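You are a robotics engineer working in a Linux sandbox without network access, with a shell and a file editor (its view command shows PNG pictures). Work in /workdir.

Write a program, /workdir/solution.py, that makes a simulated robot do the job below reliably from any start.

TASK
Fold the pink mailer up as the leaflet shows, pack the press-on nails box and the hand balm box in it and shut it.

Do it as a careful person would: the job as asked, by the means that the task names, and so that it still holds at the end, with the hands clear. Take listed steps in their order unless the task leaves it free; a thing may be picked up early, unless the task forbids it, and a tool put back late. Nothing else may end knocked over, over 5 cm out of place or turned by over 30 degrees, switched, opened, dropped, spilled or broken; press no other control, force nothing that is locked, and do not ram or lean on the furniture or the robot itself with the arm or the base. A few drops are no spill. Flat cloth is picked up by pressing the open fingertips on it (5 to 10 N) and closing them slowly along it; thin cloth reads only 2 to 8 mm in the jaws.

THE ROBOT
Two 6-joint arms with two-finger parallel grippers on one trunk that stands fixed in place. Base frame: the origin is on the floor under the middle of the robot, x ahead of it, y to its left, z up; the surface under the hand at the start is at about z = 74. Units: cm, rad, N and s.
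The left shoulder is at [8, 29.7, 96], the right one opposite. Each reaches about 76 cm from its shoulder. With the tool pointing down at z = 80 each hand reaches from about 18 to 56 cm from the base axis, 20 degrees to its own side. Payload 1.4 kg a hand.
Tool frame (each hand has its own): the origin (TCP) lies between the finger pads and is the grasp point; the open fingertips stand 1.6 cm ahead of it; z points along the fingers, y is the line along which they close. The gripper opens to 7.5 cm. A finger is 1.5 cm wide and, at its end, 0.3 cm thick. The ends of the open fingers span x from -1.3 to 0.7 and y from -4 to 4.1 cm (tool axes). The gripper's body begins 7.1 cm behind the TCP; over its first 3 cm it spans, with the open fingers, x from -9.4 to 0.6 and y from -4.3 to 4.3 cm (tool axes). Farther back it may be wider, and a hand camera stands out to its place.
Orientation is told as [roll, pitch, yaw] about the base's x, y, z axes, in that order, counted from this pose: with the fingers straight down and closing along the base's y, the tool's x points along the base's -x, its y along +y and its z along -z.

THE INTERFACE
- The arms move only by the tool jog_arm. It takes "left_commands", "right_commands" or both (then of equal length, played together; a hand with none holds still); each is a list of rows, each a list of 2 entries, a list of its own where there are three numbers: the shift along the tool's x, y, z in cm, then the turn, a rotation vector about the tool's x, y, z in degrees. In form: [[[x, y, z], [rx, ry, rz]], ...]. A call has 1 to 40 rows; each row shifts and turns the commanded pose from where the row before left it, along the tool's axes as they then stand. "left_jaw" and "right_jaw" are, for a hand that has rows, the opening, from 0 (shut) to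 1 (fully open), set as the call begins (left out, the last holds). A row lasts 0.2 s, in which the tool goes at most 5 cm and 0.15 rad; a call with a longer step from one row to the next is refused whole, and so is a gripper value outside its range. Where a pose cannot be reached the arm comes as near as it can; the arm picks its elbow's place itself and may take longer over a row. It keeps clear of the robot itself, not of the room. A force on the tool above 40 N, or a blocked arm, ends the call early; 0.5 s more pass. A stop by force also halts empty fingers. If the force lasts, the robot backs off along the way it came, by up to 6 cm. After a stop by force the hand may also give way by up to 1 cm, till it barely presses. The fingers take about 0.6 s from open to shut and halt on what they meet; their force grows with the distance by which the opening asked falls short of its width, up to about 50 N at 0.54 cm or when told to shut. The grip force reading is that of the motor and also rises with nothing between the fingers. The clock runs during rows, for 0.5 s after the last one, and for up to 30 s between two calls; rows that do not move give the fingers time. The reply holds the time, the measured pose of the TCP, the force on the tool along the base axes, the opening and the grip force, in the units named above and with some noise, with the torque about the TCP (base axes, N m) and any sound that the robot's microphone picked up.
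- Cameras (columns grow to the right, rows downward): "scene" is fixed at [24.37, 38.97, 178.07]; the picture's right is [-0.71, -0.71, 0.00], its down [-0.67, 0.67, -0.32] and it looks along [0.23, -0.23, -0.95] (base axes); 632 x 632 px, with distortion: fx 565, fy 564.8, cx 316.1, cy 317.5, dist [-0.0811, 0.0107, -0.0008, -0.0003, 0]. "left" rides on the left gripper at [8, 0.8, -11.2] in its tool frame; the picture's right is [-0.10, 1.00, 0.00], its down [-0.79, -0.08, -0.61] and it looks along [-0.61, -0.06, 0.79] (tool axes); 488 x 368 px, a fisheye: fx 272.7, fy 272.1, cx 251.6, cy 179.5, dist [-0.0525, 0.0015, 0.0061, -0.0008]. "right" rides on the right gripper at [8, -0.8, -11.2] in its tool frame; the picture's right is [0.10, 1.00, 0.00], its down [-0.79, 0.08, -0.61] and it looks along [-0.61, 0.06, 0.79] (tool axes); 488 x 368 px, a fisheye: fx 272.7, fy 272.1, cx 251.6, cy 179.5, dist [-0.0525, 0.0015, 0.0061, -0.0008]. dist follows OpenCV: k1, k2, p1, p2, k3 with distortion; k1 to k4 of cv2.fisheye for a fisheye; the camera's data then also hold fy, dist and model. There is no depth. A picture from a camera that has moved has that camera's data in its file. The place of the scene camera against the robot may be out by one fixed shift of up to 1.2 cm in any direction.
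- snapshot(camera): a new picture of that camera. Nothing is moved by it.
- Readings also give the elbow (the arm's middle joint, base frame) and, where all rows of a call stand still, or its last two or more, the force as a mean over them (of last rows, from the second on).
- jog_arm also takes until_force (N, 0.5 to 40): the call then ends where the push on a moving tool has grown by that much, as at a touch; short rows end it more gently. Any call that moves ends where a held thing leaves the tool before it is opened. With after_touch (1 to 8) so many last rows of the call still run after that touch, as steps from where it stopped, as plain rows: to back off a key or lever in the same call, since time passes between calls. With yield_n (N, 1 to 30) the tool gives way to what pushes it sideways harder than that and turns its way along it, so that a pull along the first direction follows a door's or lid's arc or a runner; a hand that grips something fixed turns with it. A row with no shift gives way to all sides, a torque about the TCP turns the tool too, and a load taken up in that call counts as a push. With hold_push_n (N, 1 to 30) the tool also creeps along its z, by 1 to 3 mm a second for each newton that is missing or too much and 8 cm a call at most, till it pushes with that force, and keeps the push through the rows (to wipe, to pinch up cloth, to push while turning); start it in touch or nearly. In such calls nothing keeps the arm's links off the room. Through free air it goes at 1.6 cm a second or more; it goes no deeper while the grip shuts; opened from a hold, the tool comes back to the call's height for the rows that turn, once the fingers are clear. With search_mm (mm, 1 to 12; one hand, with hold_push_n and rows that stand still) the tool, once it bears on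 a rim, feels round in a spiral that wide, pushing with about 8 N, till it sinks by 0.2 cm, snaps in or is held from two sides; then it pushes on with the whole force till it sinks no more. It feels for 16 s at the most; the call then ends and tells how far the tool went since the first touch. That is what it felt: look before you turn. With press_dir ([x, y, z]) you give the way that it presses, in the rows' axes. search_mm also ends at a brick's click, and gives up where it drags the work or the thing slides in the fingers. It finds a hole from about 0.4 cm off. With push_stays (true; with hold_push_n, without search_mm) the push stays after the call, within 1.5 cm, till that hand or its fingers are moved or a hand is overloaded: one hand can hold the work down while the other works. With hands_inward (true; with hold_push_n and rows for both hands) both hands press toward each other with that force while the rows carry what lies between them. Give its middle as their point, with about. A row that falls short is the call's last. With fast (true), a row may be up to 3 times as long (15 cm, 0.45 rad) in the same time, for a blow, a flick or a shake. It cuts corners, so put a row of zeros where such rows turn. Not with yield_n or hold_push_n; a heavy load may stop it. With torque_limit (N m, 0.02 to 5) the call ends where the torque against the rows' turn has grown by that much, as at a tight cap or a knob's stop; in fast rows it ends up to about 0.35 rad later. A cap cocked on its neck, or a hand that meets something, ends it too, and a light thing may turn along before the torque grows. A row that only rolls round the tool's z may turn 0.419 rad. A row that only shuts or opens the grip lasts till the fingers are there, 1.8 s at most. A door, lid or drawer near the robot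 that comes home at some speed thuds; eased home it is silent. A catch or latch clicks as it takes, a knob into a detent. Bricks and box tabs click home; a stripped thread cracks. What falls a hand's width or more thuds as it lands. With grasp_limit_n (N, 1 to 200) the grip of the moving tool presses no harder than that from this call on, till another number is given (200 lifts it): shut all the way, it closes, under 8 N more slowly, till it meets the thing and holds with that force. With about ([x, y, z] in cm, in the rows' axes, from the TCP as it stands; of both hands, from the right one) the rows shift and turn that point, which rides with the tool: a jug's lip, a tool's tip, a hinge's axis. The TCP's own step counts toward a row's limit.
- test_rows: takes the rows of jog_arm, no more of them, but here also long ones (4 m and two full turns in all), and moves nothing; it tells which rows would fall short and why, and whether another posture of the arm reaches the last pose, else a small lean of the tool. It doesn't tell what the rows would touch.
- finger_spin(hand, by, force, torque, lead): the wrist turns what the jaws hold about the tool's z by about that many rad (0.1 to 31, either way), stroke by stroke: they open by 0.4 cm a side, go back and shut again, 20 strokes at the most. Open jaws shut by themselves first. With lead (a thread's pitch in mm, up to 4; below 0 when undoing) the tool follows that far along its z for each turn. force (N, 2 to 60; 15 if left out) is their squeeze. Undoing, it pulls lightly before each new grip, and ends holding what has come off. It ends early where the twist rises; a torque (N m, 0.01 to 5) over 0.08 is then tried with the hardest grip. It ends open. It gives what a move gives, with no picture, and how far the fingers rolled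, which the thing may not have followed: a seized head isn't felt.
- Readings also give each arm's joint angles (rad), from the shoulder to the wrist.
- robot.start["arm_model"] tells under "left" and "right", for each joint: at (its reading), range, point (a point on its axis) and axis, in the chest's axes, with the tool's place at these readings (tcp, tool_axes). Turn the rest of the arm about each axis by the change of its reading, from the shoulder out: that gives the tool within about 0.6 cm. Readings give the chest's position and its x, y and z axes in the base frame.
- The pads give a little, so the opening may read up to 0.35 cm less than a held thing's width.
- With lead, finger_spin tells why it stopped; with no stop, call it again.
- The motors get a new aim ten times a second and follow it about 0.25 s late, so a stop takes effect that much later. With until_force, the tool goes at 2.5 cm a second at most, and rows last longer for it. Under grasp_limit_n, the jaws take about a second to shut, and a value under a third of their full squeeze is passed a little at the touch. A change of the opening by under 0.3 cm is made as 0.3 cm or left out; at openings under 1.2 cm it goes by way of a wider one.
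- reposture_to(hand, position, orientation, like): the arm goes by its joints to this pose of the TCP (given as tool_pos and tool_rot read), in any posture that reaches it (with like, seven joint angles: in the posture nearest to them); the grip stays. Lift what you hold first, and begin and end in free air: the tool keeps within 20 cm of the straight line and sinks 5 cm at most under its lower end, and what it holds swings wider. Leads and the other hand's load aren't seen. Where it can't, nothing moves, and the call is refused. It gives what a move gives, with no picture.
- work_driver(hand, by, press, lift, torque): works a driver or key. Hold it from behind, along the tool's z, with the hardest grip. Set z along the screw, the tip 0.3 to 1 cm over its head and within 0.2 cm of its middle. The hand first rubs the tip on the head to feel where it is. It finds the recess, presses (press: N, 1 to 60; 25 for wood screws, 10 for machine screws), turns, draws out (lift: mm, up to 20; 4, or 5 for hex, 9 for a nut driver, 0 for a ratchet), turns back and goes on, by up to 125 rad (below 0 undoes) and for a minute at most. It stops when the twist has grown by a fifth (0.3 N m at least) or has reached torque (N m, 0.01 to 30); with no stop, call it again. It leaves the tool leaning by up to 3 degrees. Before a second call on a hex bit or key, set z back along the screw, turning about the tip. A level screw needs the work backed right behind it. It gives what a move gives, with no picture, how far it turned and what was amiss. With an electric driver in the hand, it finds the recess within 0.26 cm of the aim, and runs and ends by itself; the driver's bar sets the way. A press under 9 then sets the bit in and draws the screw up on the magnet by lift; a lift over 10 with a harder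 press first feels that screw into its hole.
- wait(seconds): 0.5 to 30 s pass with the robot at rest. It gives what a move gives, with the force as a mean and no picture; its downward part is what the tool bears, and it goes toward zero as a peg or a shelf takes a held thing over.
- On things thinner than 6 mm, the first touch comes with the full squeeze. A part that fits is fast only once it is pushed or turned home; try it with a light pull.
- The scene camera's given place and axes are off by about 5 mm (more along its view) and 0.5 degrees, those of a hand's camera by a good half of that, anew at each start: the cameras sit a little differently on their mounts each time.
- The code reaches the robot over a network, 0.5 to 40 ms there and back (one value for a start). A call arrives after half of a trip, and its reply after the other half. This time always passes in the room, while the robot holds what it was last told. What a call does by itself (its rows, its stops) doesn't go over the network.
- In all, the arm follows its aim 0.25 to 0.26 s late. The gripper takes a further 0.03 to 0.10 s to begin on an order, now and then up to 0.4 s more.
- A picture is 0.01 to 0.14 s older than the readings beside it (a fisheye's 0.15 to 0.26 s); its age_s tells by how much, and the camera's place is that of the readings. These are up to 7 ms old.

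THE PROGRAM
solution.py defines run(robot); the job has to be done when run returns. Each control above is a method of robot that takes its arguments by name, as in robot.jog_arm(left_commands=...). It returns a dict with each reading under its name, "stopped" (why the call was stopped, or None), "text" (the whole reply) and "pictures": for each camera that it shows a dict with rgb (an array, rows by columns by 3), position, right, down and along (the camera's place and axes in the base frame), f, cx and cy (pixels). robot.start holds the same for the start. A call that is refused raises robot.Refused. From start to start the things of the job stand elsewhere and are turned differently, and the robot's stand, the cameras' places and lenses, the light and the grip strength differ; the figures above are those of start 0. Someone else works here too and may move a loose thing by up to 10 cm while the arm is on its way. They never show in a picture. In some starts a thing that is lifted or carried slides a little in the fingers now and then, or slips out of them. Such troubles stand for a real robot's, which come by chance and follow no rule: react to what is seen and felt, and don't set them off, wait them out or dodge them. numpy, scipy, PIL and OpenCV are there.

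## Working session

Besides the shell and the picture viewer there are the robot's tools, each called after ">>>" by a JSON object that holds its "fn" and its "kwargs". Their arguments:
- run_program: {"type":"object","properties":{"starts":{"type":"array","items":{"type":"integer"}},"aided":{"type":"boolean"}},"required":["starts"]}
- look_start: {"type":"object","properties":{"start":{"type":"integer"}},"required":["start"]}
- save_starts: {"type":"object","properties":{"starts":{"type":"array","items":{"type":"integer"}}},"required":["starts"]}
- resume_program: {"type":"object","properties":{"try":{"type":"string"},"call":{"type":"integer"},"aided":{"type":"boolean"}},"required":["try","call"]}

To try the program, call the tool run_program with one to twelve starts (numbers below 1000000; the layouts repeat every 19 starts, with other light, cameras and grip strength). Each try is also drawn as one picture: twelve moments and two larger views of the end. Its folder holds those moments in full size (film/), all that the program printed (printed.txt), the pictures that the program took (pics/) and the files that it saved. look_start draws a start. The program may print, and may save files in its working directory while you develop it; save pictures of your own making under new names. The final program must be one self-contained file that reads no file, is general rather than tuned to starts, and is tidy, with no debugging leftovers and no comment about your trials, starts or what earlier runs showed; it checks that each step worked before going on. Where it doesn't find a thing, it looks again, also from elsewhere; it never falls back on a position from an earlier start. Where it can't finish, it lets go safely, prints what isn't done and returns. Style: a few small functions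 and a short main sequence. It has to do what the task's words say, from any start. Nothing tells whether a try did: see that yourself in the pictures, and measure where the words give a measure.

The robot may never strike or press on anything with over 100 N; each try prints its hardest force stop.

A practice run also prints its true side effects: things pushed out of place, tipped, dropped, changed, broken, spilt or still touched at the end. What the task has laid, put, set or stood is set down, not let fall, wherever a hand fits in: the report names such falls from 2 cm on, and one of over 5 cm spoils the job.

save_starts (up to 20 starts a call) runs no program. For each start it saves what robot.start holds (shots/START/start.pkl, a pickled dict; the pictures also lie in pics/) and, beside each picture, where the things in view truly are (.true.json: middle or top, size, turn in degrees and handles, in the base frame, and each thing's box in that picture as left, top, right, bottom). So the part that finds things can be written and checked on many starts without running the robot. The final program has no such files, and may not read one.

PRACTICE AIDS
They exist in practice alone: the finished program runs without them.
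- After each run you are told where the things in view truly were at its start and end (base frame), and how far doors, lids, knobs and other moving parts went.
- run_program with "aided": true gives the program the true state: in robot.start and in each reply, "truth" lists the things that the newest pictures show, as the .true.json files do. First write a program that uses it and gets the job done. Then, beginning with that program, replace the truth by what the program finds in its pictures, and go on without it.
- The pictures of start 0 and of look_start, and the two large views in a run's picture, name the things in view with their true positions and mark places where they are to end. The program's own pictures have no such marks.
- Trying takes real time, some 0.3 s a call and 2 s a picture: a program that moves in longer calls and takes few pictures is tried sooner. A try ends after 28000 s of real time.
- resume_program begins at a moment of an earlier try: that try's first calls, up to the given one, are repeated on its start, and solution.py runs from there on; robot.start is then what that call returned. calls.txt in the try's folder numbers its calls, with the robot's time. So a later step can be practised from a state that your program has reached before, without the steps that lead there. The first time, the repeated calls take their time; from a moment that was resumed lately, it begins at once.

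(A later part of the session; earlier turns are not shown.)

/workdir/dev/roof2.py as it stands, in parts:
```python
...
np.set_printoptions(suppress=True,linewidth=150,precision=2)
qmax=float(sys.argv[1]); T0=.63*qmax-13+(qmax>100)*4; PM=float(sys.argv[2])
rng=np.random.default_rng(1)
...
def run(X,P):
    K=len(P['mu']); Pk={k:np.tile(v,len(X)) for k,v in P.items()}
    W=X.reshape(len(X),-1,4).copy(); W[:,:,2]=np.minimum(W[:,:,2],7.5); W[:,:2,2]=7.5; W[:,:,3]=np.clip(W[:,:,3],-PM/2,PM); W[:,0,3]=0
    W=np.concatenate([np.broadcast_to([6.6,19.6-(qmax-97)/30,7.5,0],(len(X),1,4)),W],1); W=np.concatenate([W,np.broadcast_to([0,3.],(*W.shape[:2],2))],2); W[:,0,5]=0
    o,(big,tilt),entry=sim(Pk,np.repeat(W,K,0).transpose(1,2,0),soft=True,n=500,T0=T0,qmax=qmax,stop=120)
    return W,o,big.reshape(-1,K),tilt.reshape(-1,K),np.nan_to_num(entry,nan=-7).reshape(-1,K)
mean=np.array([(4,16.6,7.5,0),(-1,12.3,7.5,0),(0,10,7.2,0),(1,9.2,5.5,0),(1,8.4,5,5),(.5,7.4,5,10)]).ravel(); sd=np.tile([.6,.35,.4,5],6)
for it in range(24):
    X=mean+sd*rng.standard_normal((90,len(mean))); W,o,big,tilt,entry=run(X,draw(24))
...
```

```bash
cd /workdir/dev && sed -e 's/W\[:,:,2\]=np.minimum(W\[:,:,2\],7.5); W\[:,:2,2\]=7.5; W\[:,:,3\]=np.clip(W\[:,:,3\],-PM\/2,PM); W\[:,0,3\]=0/W[:,:,2]=G; W[:,:,3]=[0,0,0,0,PM\/2,PM]/; s/\[6.6,19.6-(qmax-97)\/30,7.5,0\]/[2.85+G\/2,19.6,G,0]/; s/PM=float(sys.argv\[2\])/PM=float(sys.argv[2]); G=float(sys.argv[3])/; s/\[(4,16.6,7.5,0),(-1,12.3,7.5,0),(0,10,7.2,0),(1,9.2,5.5,0),(1,8.4,5,5),(.5,7.4,5,10)\]/[(.6,15.6,5,0),(0,13,5,0),(.5,10.6,5,0),(1,9,5,0),(1,7.6,5,5),(.5,6.4,5,10)]/; s/range(24)/range(16)/' roof2.py > roof3.py; (python3 roof3.py 97 20 5 > r1.txt; python3 roof3.py 97 10 5 > r2.txt) & (python3 roof3.py 97 20 4.4 > r3.txt; python3 roof3.py 97 10 5.6 > r4.txt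); wait; cat r[1-4].txt
```

```text
97.0 20.0 entry pct [-6.81 -4.32 -3.89 -3.79 -3.71] rho max [4.42 4.72 4.88 5.03] tilt 1.4649846302654927 ok 0.998
[[  0.8  15.4   5.    0.   17.   85.5  -0.    4.    9.9   1.1   1.7   0. ]
 [  0.1  13.4   5.    0.   28.6  94.    0.    4.    8.4   1.8   3.    0. ]
 [  1.7   9.3   5.    0.   40.9 121.2   0.3   4.3   5.5   3.    2.6   0.3]
 [  2.1   8.9   5.    0.   42.6 121.7   0.4   4.3   5.4   3.4   2.5   0.4]
 [  1.8   7.5   5.   10.   53.3 121.5   0.5   4.2   5.4   3.4   2.7   0.5]
 [  0.4   5.2   5.   20.   73.9 118.9   0.5   3.3   5.4   3.5   3.4   0.5]]
97.0 10.0 entry pct [-6.23 -3.99 -3.89 -3.81 -3.71] rho max [4.46 4.7  4.82 4.94] tilt 1.1906972603914112 ok 0.996
[[  1.   15.1   5.    0.   17.1  88.8  -0.    3.9   9.7   1.2   1.9   0. ]
 [  0.4  11.7   5.    0.   31.3 109.4   0.    4.4   7.    2.3   3.8   0. ]
 [  0.2  10.9   5.    0.   35.6 110.4   0.    4.2   6.7   2.8   5.1   0.1]
 [  2.7   8.6   5.    0.   43.7 122.8   0.7   4.3   5.3   3.    1.9   0.4]
 [  1.5   7.    5.    5.   53.9 121.9   0.7   3.9   5.2   3.7   2.6   0.4]
 [ -0.1   5.3   5.   10.   75.1 119.5   0.6   2.4   5.3   3.2   3.6   0.4]]
97.0 20.0 entry pct [-5.56 -3.91 -3.86 -3.75 -3.64] rho max [4.4  4.57 4.63 4.69] tilt 0.56216094514644 ok 0.998
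[[  1.3  14.2   4.4   0.   17.5  98.4  -0.    3.7   9.2   1.3   2.9   0. ]
 [  1.7  12.2   4.4   0.   25.6 117.9   0.1   4.3   7.2   2.5   3.2   0.1]
 [  1.8  10.5   4.4   0.   32.5 121.8   0.1   4.3   6.4   2.7   1.3   0.2]
 [  1.8   8.6   4.4   0.   40.5 123.3   0.1   4.    6.    3.1   1.5   0.2]
 [  1.3   6.9   4.4  10.   57.1 122.    0.2   3.5   6.    4.1   1.7   0.3]
 [  0.9   5.7   4.4  20.   75.1 120.1   0.5   2.9   6.    3.4   1.9   0.4]]
97.0 10.0 entry pct [-6.53 -4.84 -3.94 -3.84 -3.77] rho max [4.45 4.76 4.96 5.12] tilt 1.98133634035283 ok 0.982
[[  1.1  15.6   5.6   0.   16.7  84.1  -0.    4.    9.9   1.1   1.7   0. ]
 [  0.1  14.7   5.6   0.   25.7  84.4  -0.    4.    9.1   1.5   1.9   0. ]
 [  0.2   9.6   5.6   0.   42.3 110.1   0.1   4.3   5.8   2.5   4.7   0.1]
 [  3.    8.3   5.6   0.   47.4 121.4   1.1   4.3   4.7   2.8   3.1   0.4]
 [  1.9   6.9   5.6   5.   54.6 121.    1.1   4.2   4.6   3.7   4.2   0.4]
 [ -0.5   4.5   5.6  10.   77.8 117.8   1.1   2.5   4.7   3.8   7.    0.4]]
```

```bash
cd /workdir/dev && ls && cat mk.sh && cat p1_geo.py p2_rig.py
```

```text
L.py
L0.py
S.py
aid.py
aid0.py
chk.py
dry.py
dv.py
e5.py
e6.py
e7.py
e8.py
e9.py
mk.sh
old
ov.py
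p1_geo.py
p2_rig.py
p3_model.py
p4_see.py
p5_eyes.py
p6_job.py
p7_fold.py
p8_pack.py
p9_shut.py
r1.txt
r2.txt
r3.txt
r4.txt
robot_dev.py
roof.py
roof2.py
roof3.py
sheet.py
t.py
t2.py
t3.py
t4.py
t5.py
t6.py
t7.py
tb.py
#!/bin/bash
# usage: mk.sh eN.py  -> solution.py = parts + aid + experiment ; L.py = parts + aid
cd /workdir/dev; cat p[0-9]*.py aid.py > L.py; cat L.py $@ > ../solution.py; cp ../solution.py S.py
import cv2
import numpy as np
from numpy.linalg import inv, norm
from scipy.ndimage import map_coordinates
from scipy.optimize import least_squares
from scipy.spatial.transform import Rotation

# ---------------------------------------------------------------- geometry

TABLE = 74.0
X, Y, Z = np.eye(3)
DOWN = np.diag([-1.0, 1.0, -1.0])


def unit(v):
    return np.asarray(v, float) / norm(v)


def cos(degrees):
    return np.cos(np.radians(degrees))


def sin(degrees):
    return np.sin(np.radians(degrees))


def turn(axis, degrees=1.0):
    return cv2.Rodrigues(np.radians(np.asarray(axis, float) * degrees))[0]


def turn_vector(R):
    return Rotation.from_matrix(R).as_rotvec(degrees=True)


def pose(R=np.eye(3), p=(0, 0, 0)):
    T = np.eye(4)
    T[:3, :3], T[:3, 3] = R, p
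    return T


def flat_pose(x, y, yaw, z=TABLE):
    return pose(turn(Z, yaw), (x, y, z))


def apply(T, points):
    return np.asarray(points, float) @ T[:3, :3].T + T[:3, 3]


def between(A, B, t):
    return pose(A[:3, :3] @ turn(turn_vector(A[:3, :3].T @ B[:3, :3]), t), A[:3, 3] * (1 - t) + B[:3, 3] * t)


def aim(fingers, camera_side):
    """Tool axes with the fingers along one direction and the camera toward another."""
    z = unit(fingers)
    y = unit(np.cross(z, camera_side))
    return np.array([np.cross(y, z), y, z]).T


def leaning(lean, bearing):
    """Tool axes that lean from the upright toward a bearing, with the camera on that side."""
    side = turn(Z, bearing) @ X
    return aim(-side * sin(lean) - Z * cos(lean), side * cos(lean) - Z * sin(lean))


# ---------------------------------------------------------------- arms

HANDS = ("left", "right")
SIDE = {"left": -1, "right": 1}
OTHER = {"left": "right", "right": "left"}
JOINT_LOW = np.degrees([-2.5, -1.536, 0.44, -1.536, 0.035, -2.059])
JOINT_HIGH = np.degrees([1.28, 2.059, 3.054, 1.536, 3.107, 2.059])
JOINT_LAG = np.array([0.25, 0.8, 0.6, 0.3, 0.28, 0.35])
JOINT_SAG = np.array([0, 0, 0.2, 0, 0, 0])
JOINT_STIFFNESS = np.array([80, 80, 80, 10, 10, 10])
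UPPER_ARM, FOREARM, FOREARM_BEND = 26.4, np.hypot(24.5, 6.0), np.arctan2(6.0, 24.5)
WRIST_TO_TCP = np.array([4.4, 0, 16.63])
FLANGE = turn(Y, 90)
TIP = np.array([0.4, 0, 1.6])
OPEN = 7.5


def shoulder(hand):
    return np.array([6, -30 * SIDE[hand], 96.0])


def forward(hand, q):
    s = SIDE[hand]
    R1 = turn(Z, s * q[0])
    R3 = R1 @ turn(Y, q[1] + q[2] - 90)
    R4 = R3 @ turn(Y, q[3])
    wrist = R1 @ [2 + UPPER_ARM * sin(q[1]), 0, UPPER_ARM * cos(q[1])] + R3 @ [24.5, 0, 6] + R4 @ [7.4, 0, 0]
    R = R4 @ turn(Z, s * (90 - q[4])) @ turn(X, s * q[5]) @ FLANGE
    return pose(R, shoulder(hand) + wrist + R @ WRIST_TO_TCP)


def inverse(hand, T):
    s = SIDE[hand]
    wrist = apply(T, -WRIST_TO_TCP) - shoulder(hand)
    yaw = np.arctan2(wrist[1], wrist[0])
    R = turn(Z, -np.degrees(yaw)) @ T[:3, :3] @ FLANGE.T
    pitch = np.arctan2(-R[0, 0], -R[2, 0]) + np.pi / 2
    swing, roll = np.arcsin(R[1, 0]), np.arctan2(-R[1, 2], R[1, 1])
    r, z = np.hypot(wrist[0], wrist[1]) - 2 - 7.4 * np.cos(pitch), wrist[2] + 7.4 * np.sin(pitch)
    elbow = np.arccos(np.clip((r * r + z * z - UPPER_ARM ** 2 - FOREARM ** 2) / (2 * UPPER_ARM * FOREARM), -1, 1))
    lift = np.arctan2(r, z) - np.arctan2(FOREARM * np.sin(elbow), UPPER_ARM + FOREARM * np.cos(elbow))
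    elbow += FOREARM_BEND
    return np.degrees([s * yaw, lift, elbow, pitch + np.pi / 2 - lift - elbow, np.pi / 2 - s * swing, s * roll])


def joint_room(hand, T):
    """Degrees left to the nearest joint limit; below zero the pose is out of reach."""
    q = inverse(hand, T)
    return min((q - JOINT_LOW).min(), (JOINT_HIGH - q).min())


def pushing(hand, T, force, tip=TIP):
    """The pose to aim at so that the soft arm, held up at T, pushes there with this force (N)."""
    q = inverse(hand, T)
    levers = [(apply(forward(hand, q + dq), tip) - apply(forward(hand, q - dq), tip)) / np.radians(200) for dq in np.eye(6)]
    return forward(hand, q + np.degrees(np.dot(levers, force) / JOINT_STIFFNESS))


def raised(T, height):
    return pose(p=height * Z) @ T


def landing(hand, T, force):
    """A path that comes down softly at T and then presses there."""
    return [raised(T, 1), raised(T, 0.45), T] + [pushing(hand, T, -f * Z) for f in np.linspace(0, force, int(force / 4) + 2)[1:]]


def reaching(hand, point, least=0):
    """The pose with the fingertips at a point, leaning toward the shoulder as far as the reach asks for."""
    out = (point - shoulder(hand)) * [1, 1, 0]
    lean = np.clip(2 * (norm(out) - 42), least, 45)
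    axes = aim(unit(out) * sin(lean) - Z * cos(lean), -out)
    return pose(axes, point - axes @ TIP)


class Trouble(Exception):
    """A step cannot be finished."""


class Arms:
    """Moves both hands along true poses, making up for joint friction and joint offsets."""

    def __init__(self, robot):
        self.robot, self.reply = robot, robot.start
        self.offset = {h: np.zeros(6) for h in HANDS}
        self.drive = {h: np.zeros(6) for h in HANDS}
        self.sent = {h: self.read_pose(h) for h in HANDS}
        self.goal = dict(self.sent)
        self.heard = ""

    def read_pose(self, hand):
        R = Rotation.from_euler("xyz", self.reply[hand + "_tool_rot"]).as_matrix() @ DOWN
        return pose(R, self.reply[hand + "_tool_pos"])

    def where(self, hand):
        return forward(hand, inverse(hand, self.read_pose(hand)) + self.offset[hand])

    def opening(self, hand):
        return self.reply[hand + "_gripper_width"]

    def squeeze(self, hand):
        return self.reply[hand + "_finger_force"]

    def set_offsets(self, offsets):
        for hand, offset in offsets.items():
            self.goal[hand] = forward(hand, inverse(hand, self.goal[hand]) + offset - self.offset[hand])
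            self.offset[hand] = offset

    def take(self, reply):
        self.reply = reply
        self.heard += reply["text"]

    def wait(self, seconds):
        self.take(self.robot.wait(seconds=seconds))

    def reposture(self, hand, T):
        rpy = Rotation.from_matrix(T[:3, :3] @ DOWN).as_euler("xyz")
        self.take(self.robot.reposture_to(hand=hand, position=T[:3, 3].tolist(), orientation=rpy.tolist()))
        self.sent[hand] = self.goal[hand] = T

    def command(self, hand, T):
        """The pose to ask for so that the hand, coming from its last goal, stops at T."""
        q = inverse(hand, T)
        self.drive[hand] = np.clip(self.drive[hand] + (q - inverse(hand, self.goal[hand])) / 0.3, -1, 1)
        self.goal[hand] = T
        return forward(hand, q - self.offset[hand] + JOINT_LAG * self.drive[hand] - JOINT_SAG)

    def row(self, hand, T):
        T = self.command(hand, T)
        step = inv(self.sent[hand]) @ T
        share = min(1, 4.9 / (norm(step[:3, 3]) + 1e-9), 8.5 / (norm(turn_vector(step[:3, :3])) + 1e-9))
        step = between(np.eye(4), step, share)
        self.sent[hand] = self.sent[hand] @ step
        return [step[:3, 3].tolist(), turn_vector(step[:3, :3]).tolist()]

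    def move(self, paths, speed=18.0, jaws=None, hold=0, **options):
        """Run each hand through its list of poses (cm/s); jaws gives openings in cm. False if cut short."""
        points = {}
        for hand, path in paths.items():
            points[hand] = []
            for A, B in zip([self.goal[hand]] + path, path or [self.goal[hand]]):
                step = inv(A) @ B
                n = int(max(norm(step[:3, 3]) * 5 / speed, norm(turn_vector(step[:3, :3])) / 7.5)) + 1
                points[hand] += [between(A, B, (k + 1) / n) for k in range(n)]
        count = max(map(len, points.values()), default=0) + hold
        options.update({h + "_jaw": width / 7.5 for h, width in (jaws or {}).items()})
        for first in range(0, count, 40):
            rows = {h + "_commands": [self.row(h, p[min(k, len(p) - 1)]) for k in range(first, min(first + 40, count))]
                    for h, p in points.items()}
            self.take(self.robot.jog_arm(**rows, **options))
            if self.reply["stopped"] or "out of reach" in self.reply["text"]:
                self.rest(HANDS if self.reply["stopped"] else paths)
                return False
        return True

    def rest(self, hands):
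        """After a call that was cut short, aim the hands at where they are."""
        stopped = self.reply["stopped"]
        for hand in hands:
            if not stopped:
                self.reposture(hand, self.read_pose(hand))
            self.sent[hand], self.goal[hand] = self.read_pose(hand), self.where(hand)
```

```bash
cd /workdir/dev && cat p3_model.py p4_see.py p5_eyes.py
```

```text
# ---------------------------------------------------------------- the mailer's die cut
# Mailer axes: x to its right, y toward its lid, z up; the origin is under the middle of its floor.

CARD = 0.3
HALF_LENGTH, HALF_DEPTH, HEIGHT = 9.32, 5.65, 5.81
EAR_HINGE, EAR_LENGTH = 8.98, 5.17
RIM, INNER = 0.67, 5.6
WING_HINGE, LID, TUCK = 8.2, 11.0, 5.1
EAR_OUTLINE = [(0.35, 0), (0.35, 4.77), (0.75, EAR_LENGTH), (4.18, EAR_LENGTH), (5.47, 2.62), (5.62, 0)]
WING_OUTLINE = [(0.26, 0), (0.7, 1.3), (1.5, 2.4), (2.55, 3.3), (5, 4.8), (8.65, 4.8), (10.34, 0)]


def die_cut():
    """Each panel's parent, hinge frame in that parent, and outline (along the hinge, away from it)."""
    def mirrored(*half):
        return np.vstack([half, np.array(half)[::-1] * [-1, 1]])

    def strip(half, depth):
        return mirrored((half, 0), (half, depth))

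    def end_flap(parent, end, hinge, outline):
        return parent, flat_pose(end * hinge, 0, -90 * end, 0), np.array(outline) * [-end, 1]

    panels = {"floor": (None, flat_pose(0, 0, 0, CARD / 2), strip(HALF_LENGTH, 2 * HALF_DEPTH) - [0, HALF_DEPTH]),
              "front": ("floor", flat_pose(0, -HALF_DEPTH, 180, 0), strip(EAR_HINGE, 5.75)),
              "back": ("floor", flat_pose(0, HALF_DEPTH, 0, 0), strip(EAR_HINGE, HEIGHT)),
              "lid": ("back", flat_pose(0, HEIGHT, 0, 0), strip(WING_HINGE, LID)),
              "tuck": ("lid", flat_pose(0, LID, 0, 0), mirrored((7.7, 0), (7.7, 3.2), (7.1, 4.5), (5.8, TUCK)))}
    for side, s in SIDE.items():
        panels[side + " outer"] = "floor", flat_pose(s * HALF_LENGTH, 0, -90 * s, 0), strip(5.82, HEIGHT)
        panels[side + " rim"] = side + " outer", flat_pose(0, HEIGHT, 0, 0), strip(5.38, RIM)
        panels[side + " inner"] = side + " rim", flat_pose(0, RIM, 0, 0), mirrored((5.38, 0), (5.15, INNER))
        panels[side + " front ear"] = end_flap("front", -s, EAR_HINGE, EAR_OUTLINE)
        panels[side + " back ear"] = end_flap("back", s, EAR_HINGE, EAR_OUTLINE)
        panels[side + " wing"] = end_flap("lid", s, WING_HINGE, WING_OUTLINE)
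    return panels


PANELS = die_cut()
FLAT = dict.fromkeys(PANELS, 0.0)
PLACE = ("x", "y", "yaw")


def mailer_frame(shape):
    return flat_pose(*(shape[k] for k in PLACE))


def changed(shape, keys, amounts):
    return {**shape, **{k: shape[k] + a for k, a in zip(keys, amounts)}}


def panel_frames(shape):
    """Where each panel is, for a shape: the mailer's x, y and yaw and the angle of each fold."""
    frames = {None: mailer_frame(shape)}
    for name, (parent, hinge, _) in PANELS.items():
        frames[name] = frames[parent] @ hinge @ pose(turn(X, shape[name]))
    return frames


def along_outline(outline):
    corners = np.c_[outline, np.zeros(len(outline))]
    return np.vstack([np.linspace(a, b, int(norm(b - a) / 0.6) + 1, endpoint=False)
                      for a, b in zip(corners, np.roll(corners, -1, 0))])


EDGES = {name: along_outline(panel[2]) for name, panel in PANELS.items()}


def mailer_faces(shape, eye):
    """Points round the face of each panel that is turned toward the eye."""
    frames = panel_frames(shape)
    return [apply(frames[n], e + Z * CARD / 2 * np.sign((eye - frames[n][:3, 3]) @ frames[n][:3, 2])) for n, e in EDGES.items()]


# ---------------------------------------------------------------- pictures

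COLOURS = {"grey": (0.03, -0.05), "wood": (0.16, -0.29), "pink": (0.3, -0.01), "red": (0.9, 0.05),
           "purple": (0.25, 0.3), "green": (-0.25, -0.18), "teal": (-0.45, 0.05), "blue": (-0.3, 0.4)}
CELL = 0.4
GRID = np.stack(np.meshgrid(np.arange(-10, 100, CELL), np.arange(-70, 80, CELL), 0), -1)[:, :, 0]


def cells(points):
    return (np.asarray(points)[..., :2] - GRID[0, 0, :2]) / CELL


def best_match(evidence, outlines_at, yaws):
    """Slide and turn a figure over a map of evidence. Returns the share of it that is borne out, its x, y and yaw."""
    found = []
    for yaw in yaws:
        outlines = [outline[:, :2] / CELL for outline in outlines_at(yaw)]
        low, high = np.vstack(outlines).min(0), np.vstack(outlines).max(0)
        figure = np.zeros((high - low + 2).astype(int)[::-1], np.float32)
        for outline in outlines:
            cv2.fillPoly(figure, [np.round(outline - low).astype(np.int32)], 1)
        _, score, _, corner = cv2.minMaxLoc(cv2.matchTemplate(evidence, figure / figure.sum(), cv2.TM_CCORR))
        found.append((score, *((corner - low) * CELL + GRID[0, 0, :2]), yaw))
    return max(found)


def colour_masks(rgb, level):
    """Sort the pixels by hue (log red and log blue over green), allowing for the camera's colour cast."""
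    hue = level[..., [0, 2]] - level[..., [1]]
    lit, known = rgb.max(2) > 45, np.array(list(COLOURS.values()), np.float32)
    for _ in range(2):
        label = np.argmin([((hue - c) ** 2).sum(2) for c in known], 0)
        casts = [np.median(hue[lit & (label == k)] - known[k], 0) for k in range(3) if (lit & (label == k)).sum() > 2000]
        hue = hue - np.sum(casts, 0) / 3
    return {name: np.where(lit, label, 0) == k for k, name in enumerate(COLOURS)}


def opened(mask, size):
    return cv2.morphologyEx(mask.astype(np.uint8), cv2.MORPH_OPEN, np.ones((size, size), np.uint8)) > 0


def distance_to(mask):
    return cv2.distanceTransform((~mask).astype(np.uint8), cv2.DIST_L2, cv2.DIST_MASK_PRECISE)


def sample(image, pixels):
    return map_coordinates(image, [pixels[..., 1], pixels[..., 0]], output=float, order=1, mode="nearest")


def largest(mask):
    _, labels, stats, _ = cv2.connectedComponentsWithStats(mask.astype(np.uint8))
    return labels == 1 + np.argmax(np.r_[stats[1:, cv2.CC_STAT_AREA], 0])


def camera_frame(picture):
    axes = np.array([picture[k] for k in ("right", "down", "along")]).T
    return pose(Rotation.from_matrix(axes).as_matrix(), picture["position"])


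class View:
    """One picture, its colours and its camera."""

    def __init__(self, picture):
        self.picture = picture
        self.frame = camera_frame(picture)
        level = np.log(cv2.GaussianBlur(picture["rgb"].astype(np.float32), (0, 0), 0.8) + 8)
        self.masks = colour_masks(picture["rgb"], level)
        self.masks["wood"] &= level[..., 0] > np.percentile(level[..., 0], 85) - 0.7
        bright = np.median(level[..., 1][self.masks["wood"] | self.masks["pink"]])
        self.masks["white"] = self.masks["grey"] & (level[..., 2] > bright - 0.05)
        self.masks["black"] = self.masks["grey"] & (level[..., 1] < bright - 1.0)
        self.gradient = np.hypot(cv2.Sobel(level[..., 1], -1, 1, 0), cv2.Sobel(level[..., 1], -1, 0, 1))

    def pixels(self, points, frame=None):
        p, k = self.picture, self.picture["dist"]
        x, y, z = np.moveaxis(apply(inv(self.frame if frame is None else frame), points), -1, 0)
        r = np.hypot(x, y) + 1e-9
        t = np.arctan2(r, z) if p["model"] == "fisheye" else r / z
        scale = t * np.polyval([*(k if p["model"] == "fisheye" else k[:2])[::-1], 1], np.minimum(t * t, 2.5)) / r
        return np.stack([x * scale * p["f"] + p["cx"], y * scale * p["fy"] + p["cy"]], -1)

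    def from_above(self, image, z=TABLE):
        """The image laid out over the cells of GRID, as if all that it shows were at height z."""
        pixels = self.pixels(GRID + z * Z).astype(np.float32)
        return cv2.remap(image.astype(np.float32), pixels, None, cv2.INTER_LINEAR)

    def draw(self, faces, frame=None, line=cv2.FILLED):
        image = np.zeros(self.picture["rgb"].shape[:2], np.uint8)
        for face in faces:
            cv2.drawContours(image, [np.round(self.pixels(face, frame)).astype(np.int32)], 0, 1, line)
        return image > 0


class Outline:
    """The border of one colour in a view, as a signed distance, and where nothing hides that border."""

    def __init__(self, view, inside, outside):
        self.view, self.inside = view, opened(inside, 3)
        hidden = np.pad(opened(~self.inside & ~opened(outside, 3), 5)[1:-1, 1:-1], 1, constant_values=True)
        self.outside = ~self.inside & ~hidden
        self.distance = cv2.GaussianBlur(np.minimum(distance_to(self.inside), 99) - np.minimum(distance_to(self.outside), 99), (0, 0), 1)
        self.clear = distance_to(hidden)
        self.contrast = np.clip(view.gradient - 0.15, 0, 0.5) * (self.distance < 3)

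    def visible_border(self, faces, frame):
        pixels = self.view.pixels(np.vstack(faces), frame)
        drawn = ~opened(~self.view.draw(faces, frame), 5)
        return (sample(distance_to(~drawn), pixels) < 2) & (sample(self.clear, pixels) > 3)

    def agreement(self, faces):
        """How well faces cover the colour and their edges the contrasts in it."""
        drawn, edges = self.view.draw(faces), self.view.draw(faces, line=3)
        return self.contrast[edges].sum() + (self.inside[drawn].sum() - self.outside[drawn].sum()) / 30


def card_outline(view):
    return Outline(view, view.masks["pink"], view.masks["wood"])


def fit(outlines, scene_of, spread):
    """Fit numbers (each zero, give or take its spread) so that scene_of(numbers), a list of (faces, camera frame),
    lies on the outlines. Returns the numbers and how far each border point still misses, in pixels."""
    def misses(numbers):
        return np.concatenate([sample(o.distance, o.view.pixels(np.vstack(faces)[pick], frame))
                               for o, pick, (faces, frame) in zip(outlines, picks, scene_of(numbers))])

    spread, z = np.asarray(spread, float), np.zeros(len(spread))
    for tolerance in (12, 6, 3, 1.5, 1.5):
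        picks = [o.visible_border(*seen) for o, seen in zip(outlines, scene_of(z * spread))]
        z = least_squares(lambda z: np.r_[soften(misses(z * spread), tolerance), 3 * z], z, max_nfev=8).x
    return z * spread, np.abs(misses(z * spread))


def soften(misses, tolerance):
    return np.sign(misses) * tolerance * np.sqrt(np.log1p((misses / tolerance) ** 2))


def nudged(T, numbers):
    """T turned about its own origin by three numbers and shifted by three more."""
    return pose(turn(numbers[:3]) @ T[:3, :3], T[:3, 3] + numbers[3:6])


def fingertip_shift(view, tool):
    """How far a hand's camera sits from its given place (tool axes), judged by the open fingertips."""
    tips, seen = np.array([[0.6, -3.98, 1.6], [0.6, 3.98, 1.6]]), []
    for x, y in view.pixels(apply(tool, tips)).astype(int):
        patch = cv2.GaussianBlur(view.picture["rgb"][y - 25:y + 35, x - 35:x + 35, 0], (0, 0), 0.8)
        patch = cv2.resize(patch, None, fx=4, fy=4, interpolation=cv2.INTER_CUBIC)
        rows, columns = np.nonzero(largest(opened(patch <= np.percentile(patch, [5, 60]) @ [0.6, 0.4], 9)))
        seen.append([x - 35 + (columns[rows < rows.min() + 8].mean() - 1.5) / 4, y - 25 + (rows.min() - 1.5) / 4])
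    return least_squares(lambda shift: (view.pixels(apply(tool, tips - shift)) - seen).ravel(), np.zeros(3)).x


class Eyes:
    """The three cameras, with what has been learnt about their true places."""

    def __init__(self, robot, arms):
        self.robot, self.arms = robot, arms
        self.mount = {h: inv(arms.read_pose(h)) @ camera_frame(robot.start["pictures"][h]) for h in HANDS}
        self.shift = {h: np.zeros(3) for h in HANDS}
        self.scene_error = np.zeros(6)

    def raw(self, camera):
        return View(self.robot.snapshot(camera=camera)["pictures"][camera])

    def look(self, camera):
        view = self.raw(camera)
        if camera == "scene":
            view.frame = nudged(view.frame, self.scene_error)
        else:
            q = inverse(camera, view.frame @ inv(self.mount[camera])) + self.arms.offset[camera]
            view.frame = forward(camera, q) @ pose(p=self.shift[camera]) @ self.mount[camera]
        return view

    def sightings(self, hand, views, shape):
        """For each usable view of the flat blank: the joint readings and the hand's true pose."""
        tools = [view.frame @ inv(self.mount[hand]) for view in views]
        self.shift[hand] = np.clip(np.median(list(map(fingertip_shift, views, tools)), 0), -0.7, 0.7)
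        mount, found = pose(p=self.shift[hand]) @ self.mount[hand], []
        for view, tool in zip(views, tools):
            faces = mailer_faces(shape, view.frame[:3, 3])
            error, misses = fit([card_outline(view)], lambda e: [(faces, nudged(tool, e) @ mount)], [4, 4, 4, 1.5, 1.5, 1])
            if (misses < 1.5).sum() > max(80, 0.7 * len(misses)):
                found.append((inverse(hand, tool), nudged(tool, error)))
        return found

    def calibrate(self, views, shape):
        """Learn the joint offsets and the scene camera's error from the flat blank. False if it was not seen well."""
        seen = {hand: self.sightings(hand, views[hand], shape) for hand in views}
        if any(len(seen[hand]) < len(views[hand]) for hand in views):
            return False

        def errors(numbers):
            moved = mailer_frame(changed(shape, PLACE, numbers[:3])) @ inv(mailer_frame(shape))
            parts = [numbers[:3]]
            for hand, offset in zip(seen, numbers[3:].reshape(-1, 6)):
                parts.append(offset / [0.7, 1.2, 1.5, 3, 1.5, 4])
                for q, tool in seen[hand]:
                    miss = inv(forward(hand, q + offset)) @ moved @ tool
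                    parts += [turn_vector(miss[:3, :3]) / 0.3, miss[:3, 3] / 0.1]
            return np.concatenate(parts)

        numbers = least_squares(errors, np.zeros(3 + 6 * len(seen))).x
        self.arms.set_offsets(dict(zip(seen, numbers[3:].reshape(-1, 6))))
        shape.update(changed(shape, PLACE, numbers[:3]))
        view = self.raw("scene")
        faces = mailer_faces(shape, view.frame[:3, 3])
        self.scene_error = fit([card_outline(view)], lambda e: [(faces, nudged(view.frame, e))], [0.5] * 3 + [0.8] * 3)[0]
        return True
```

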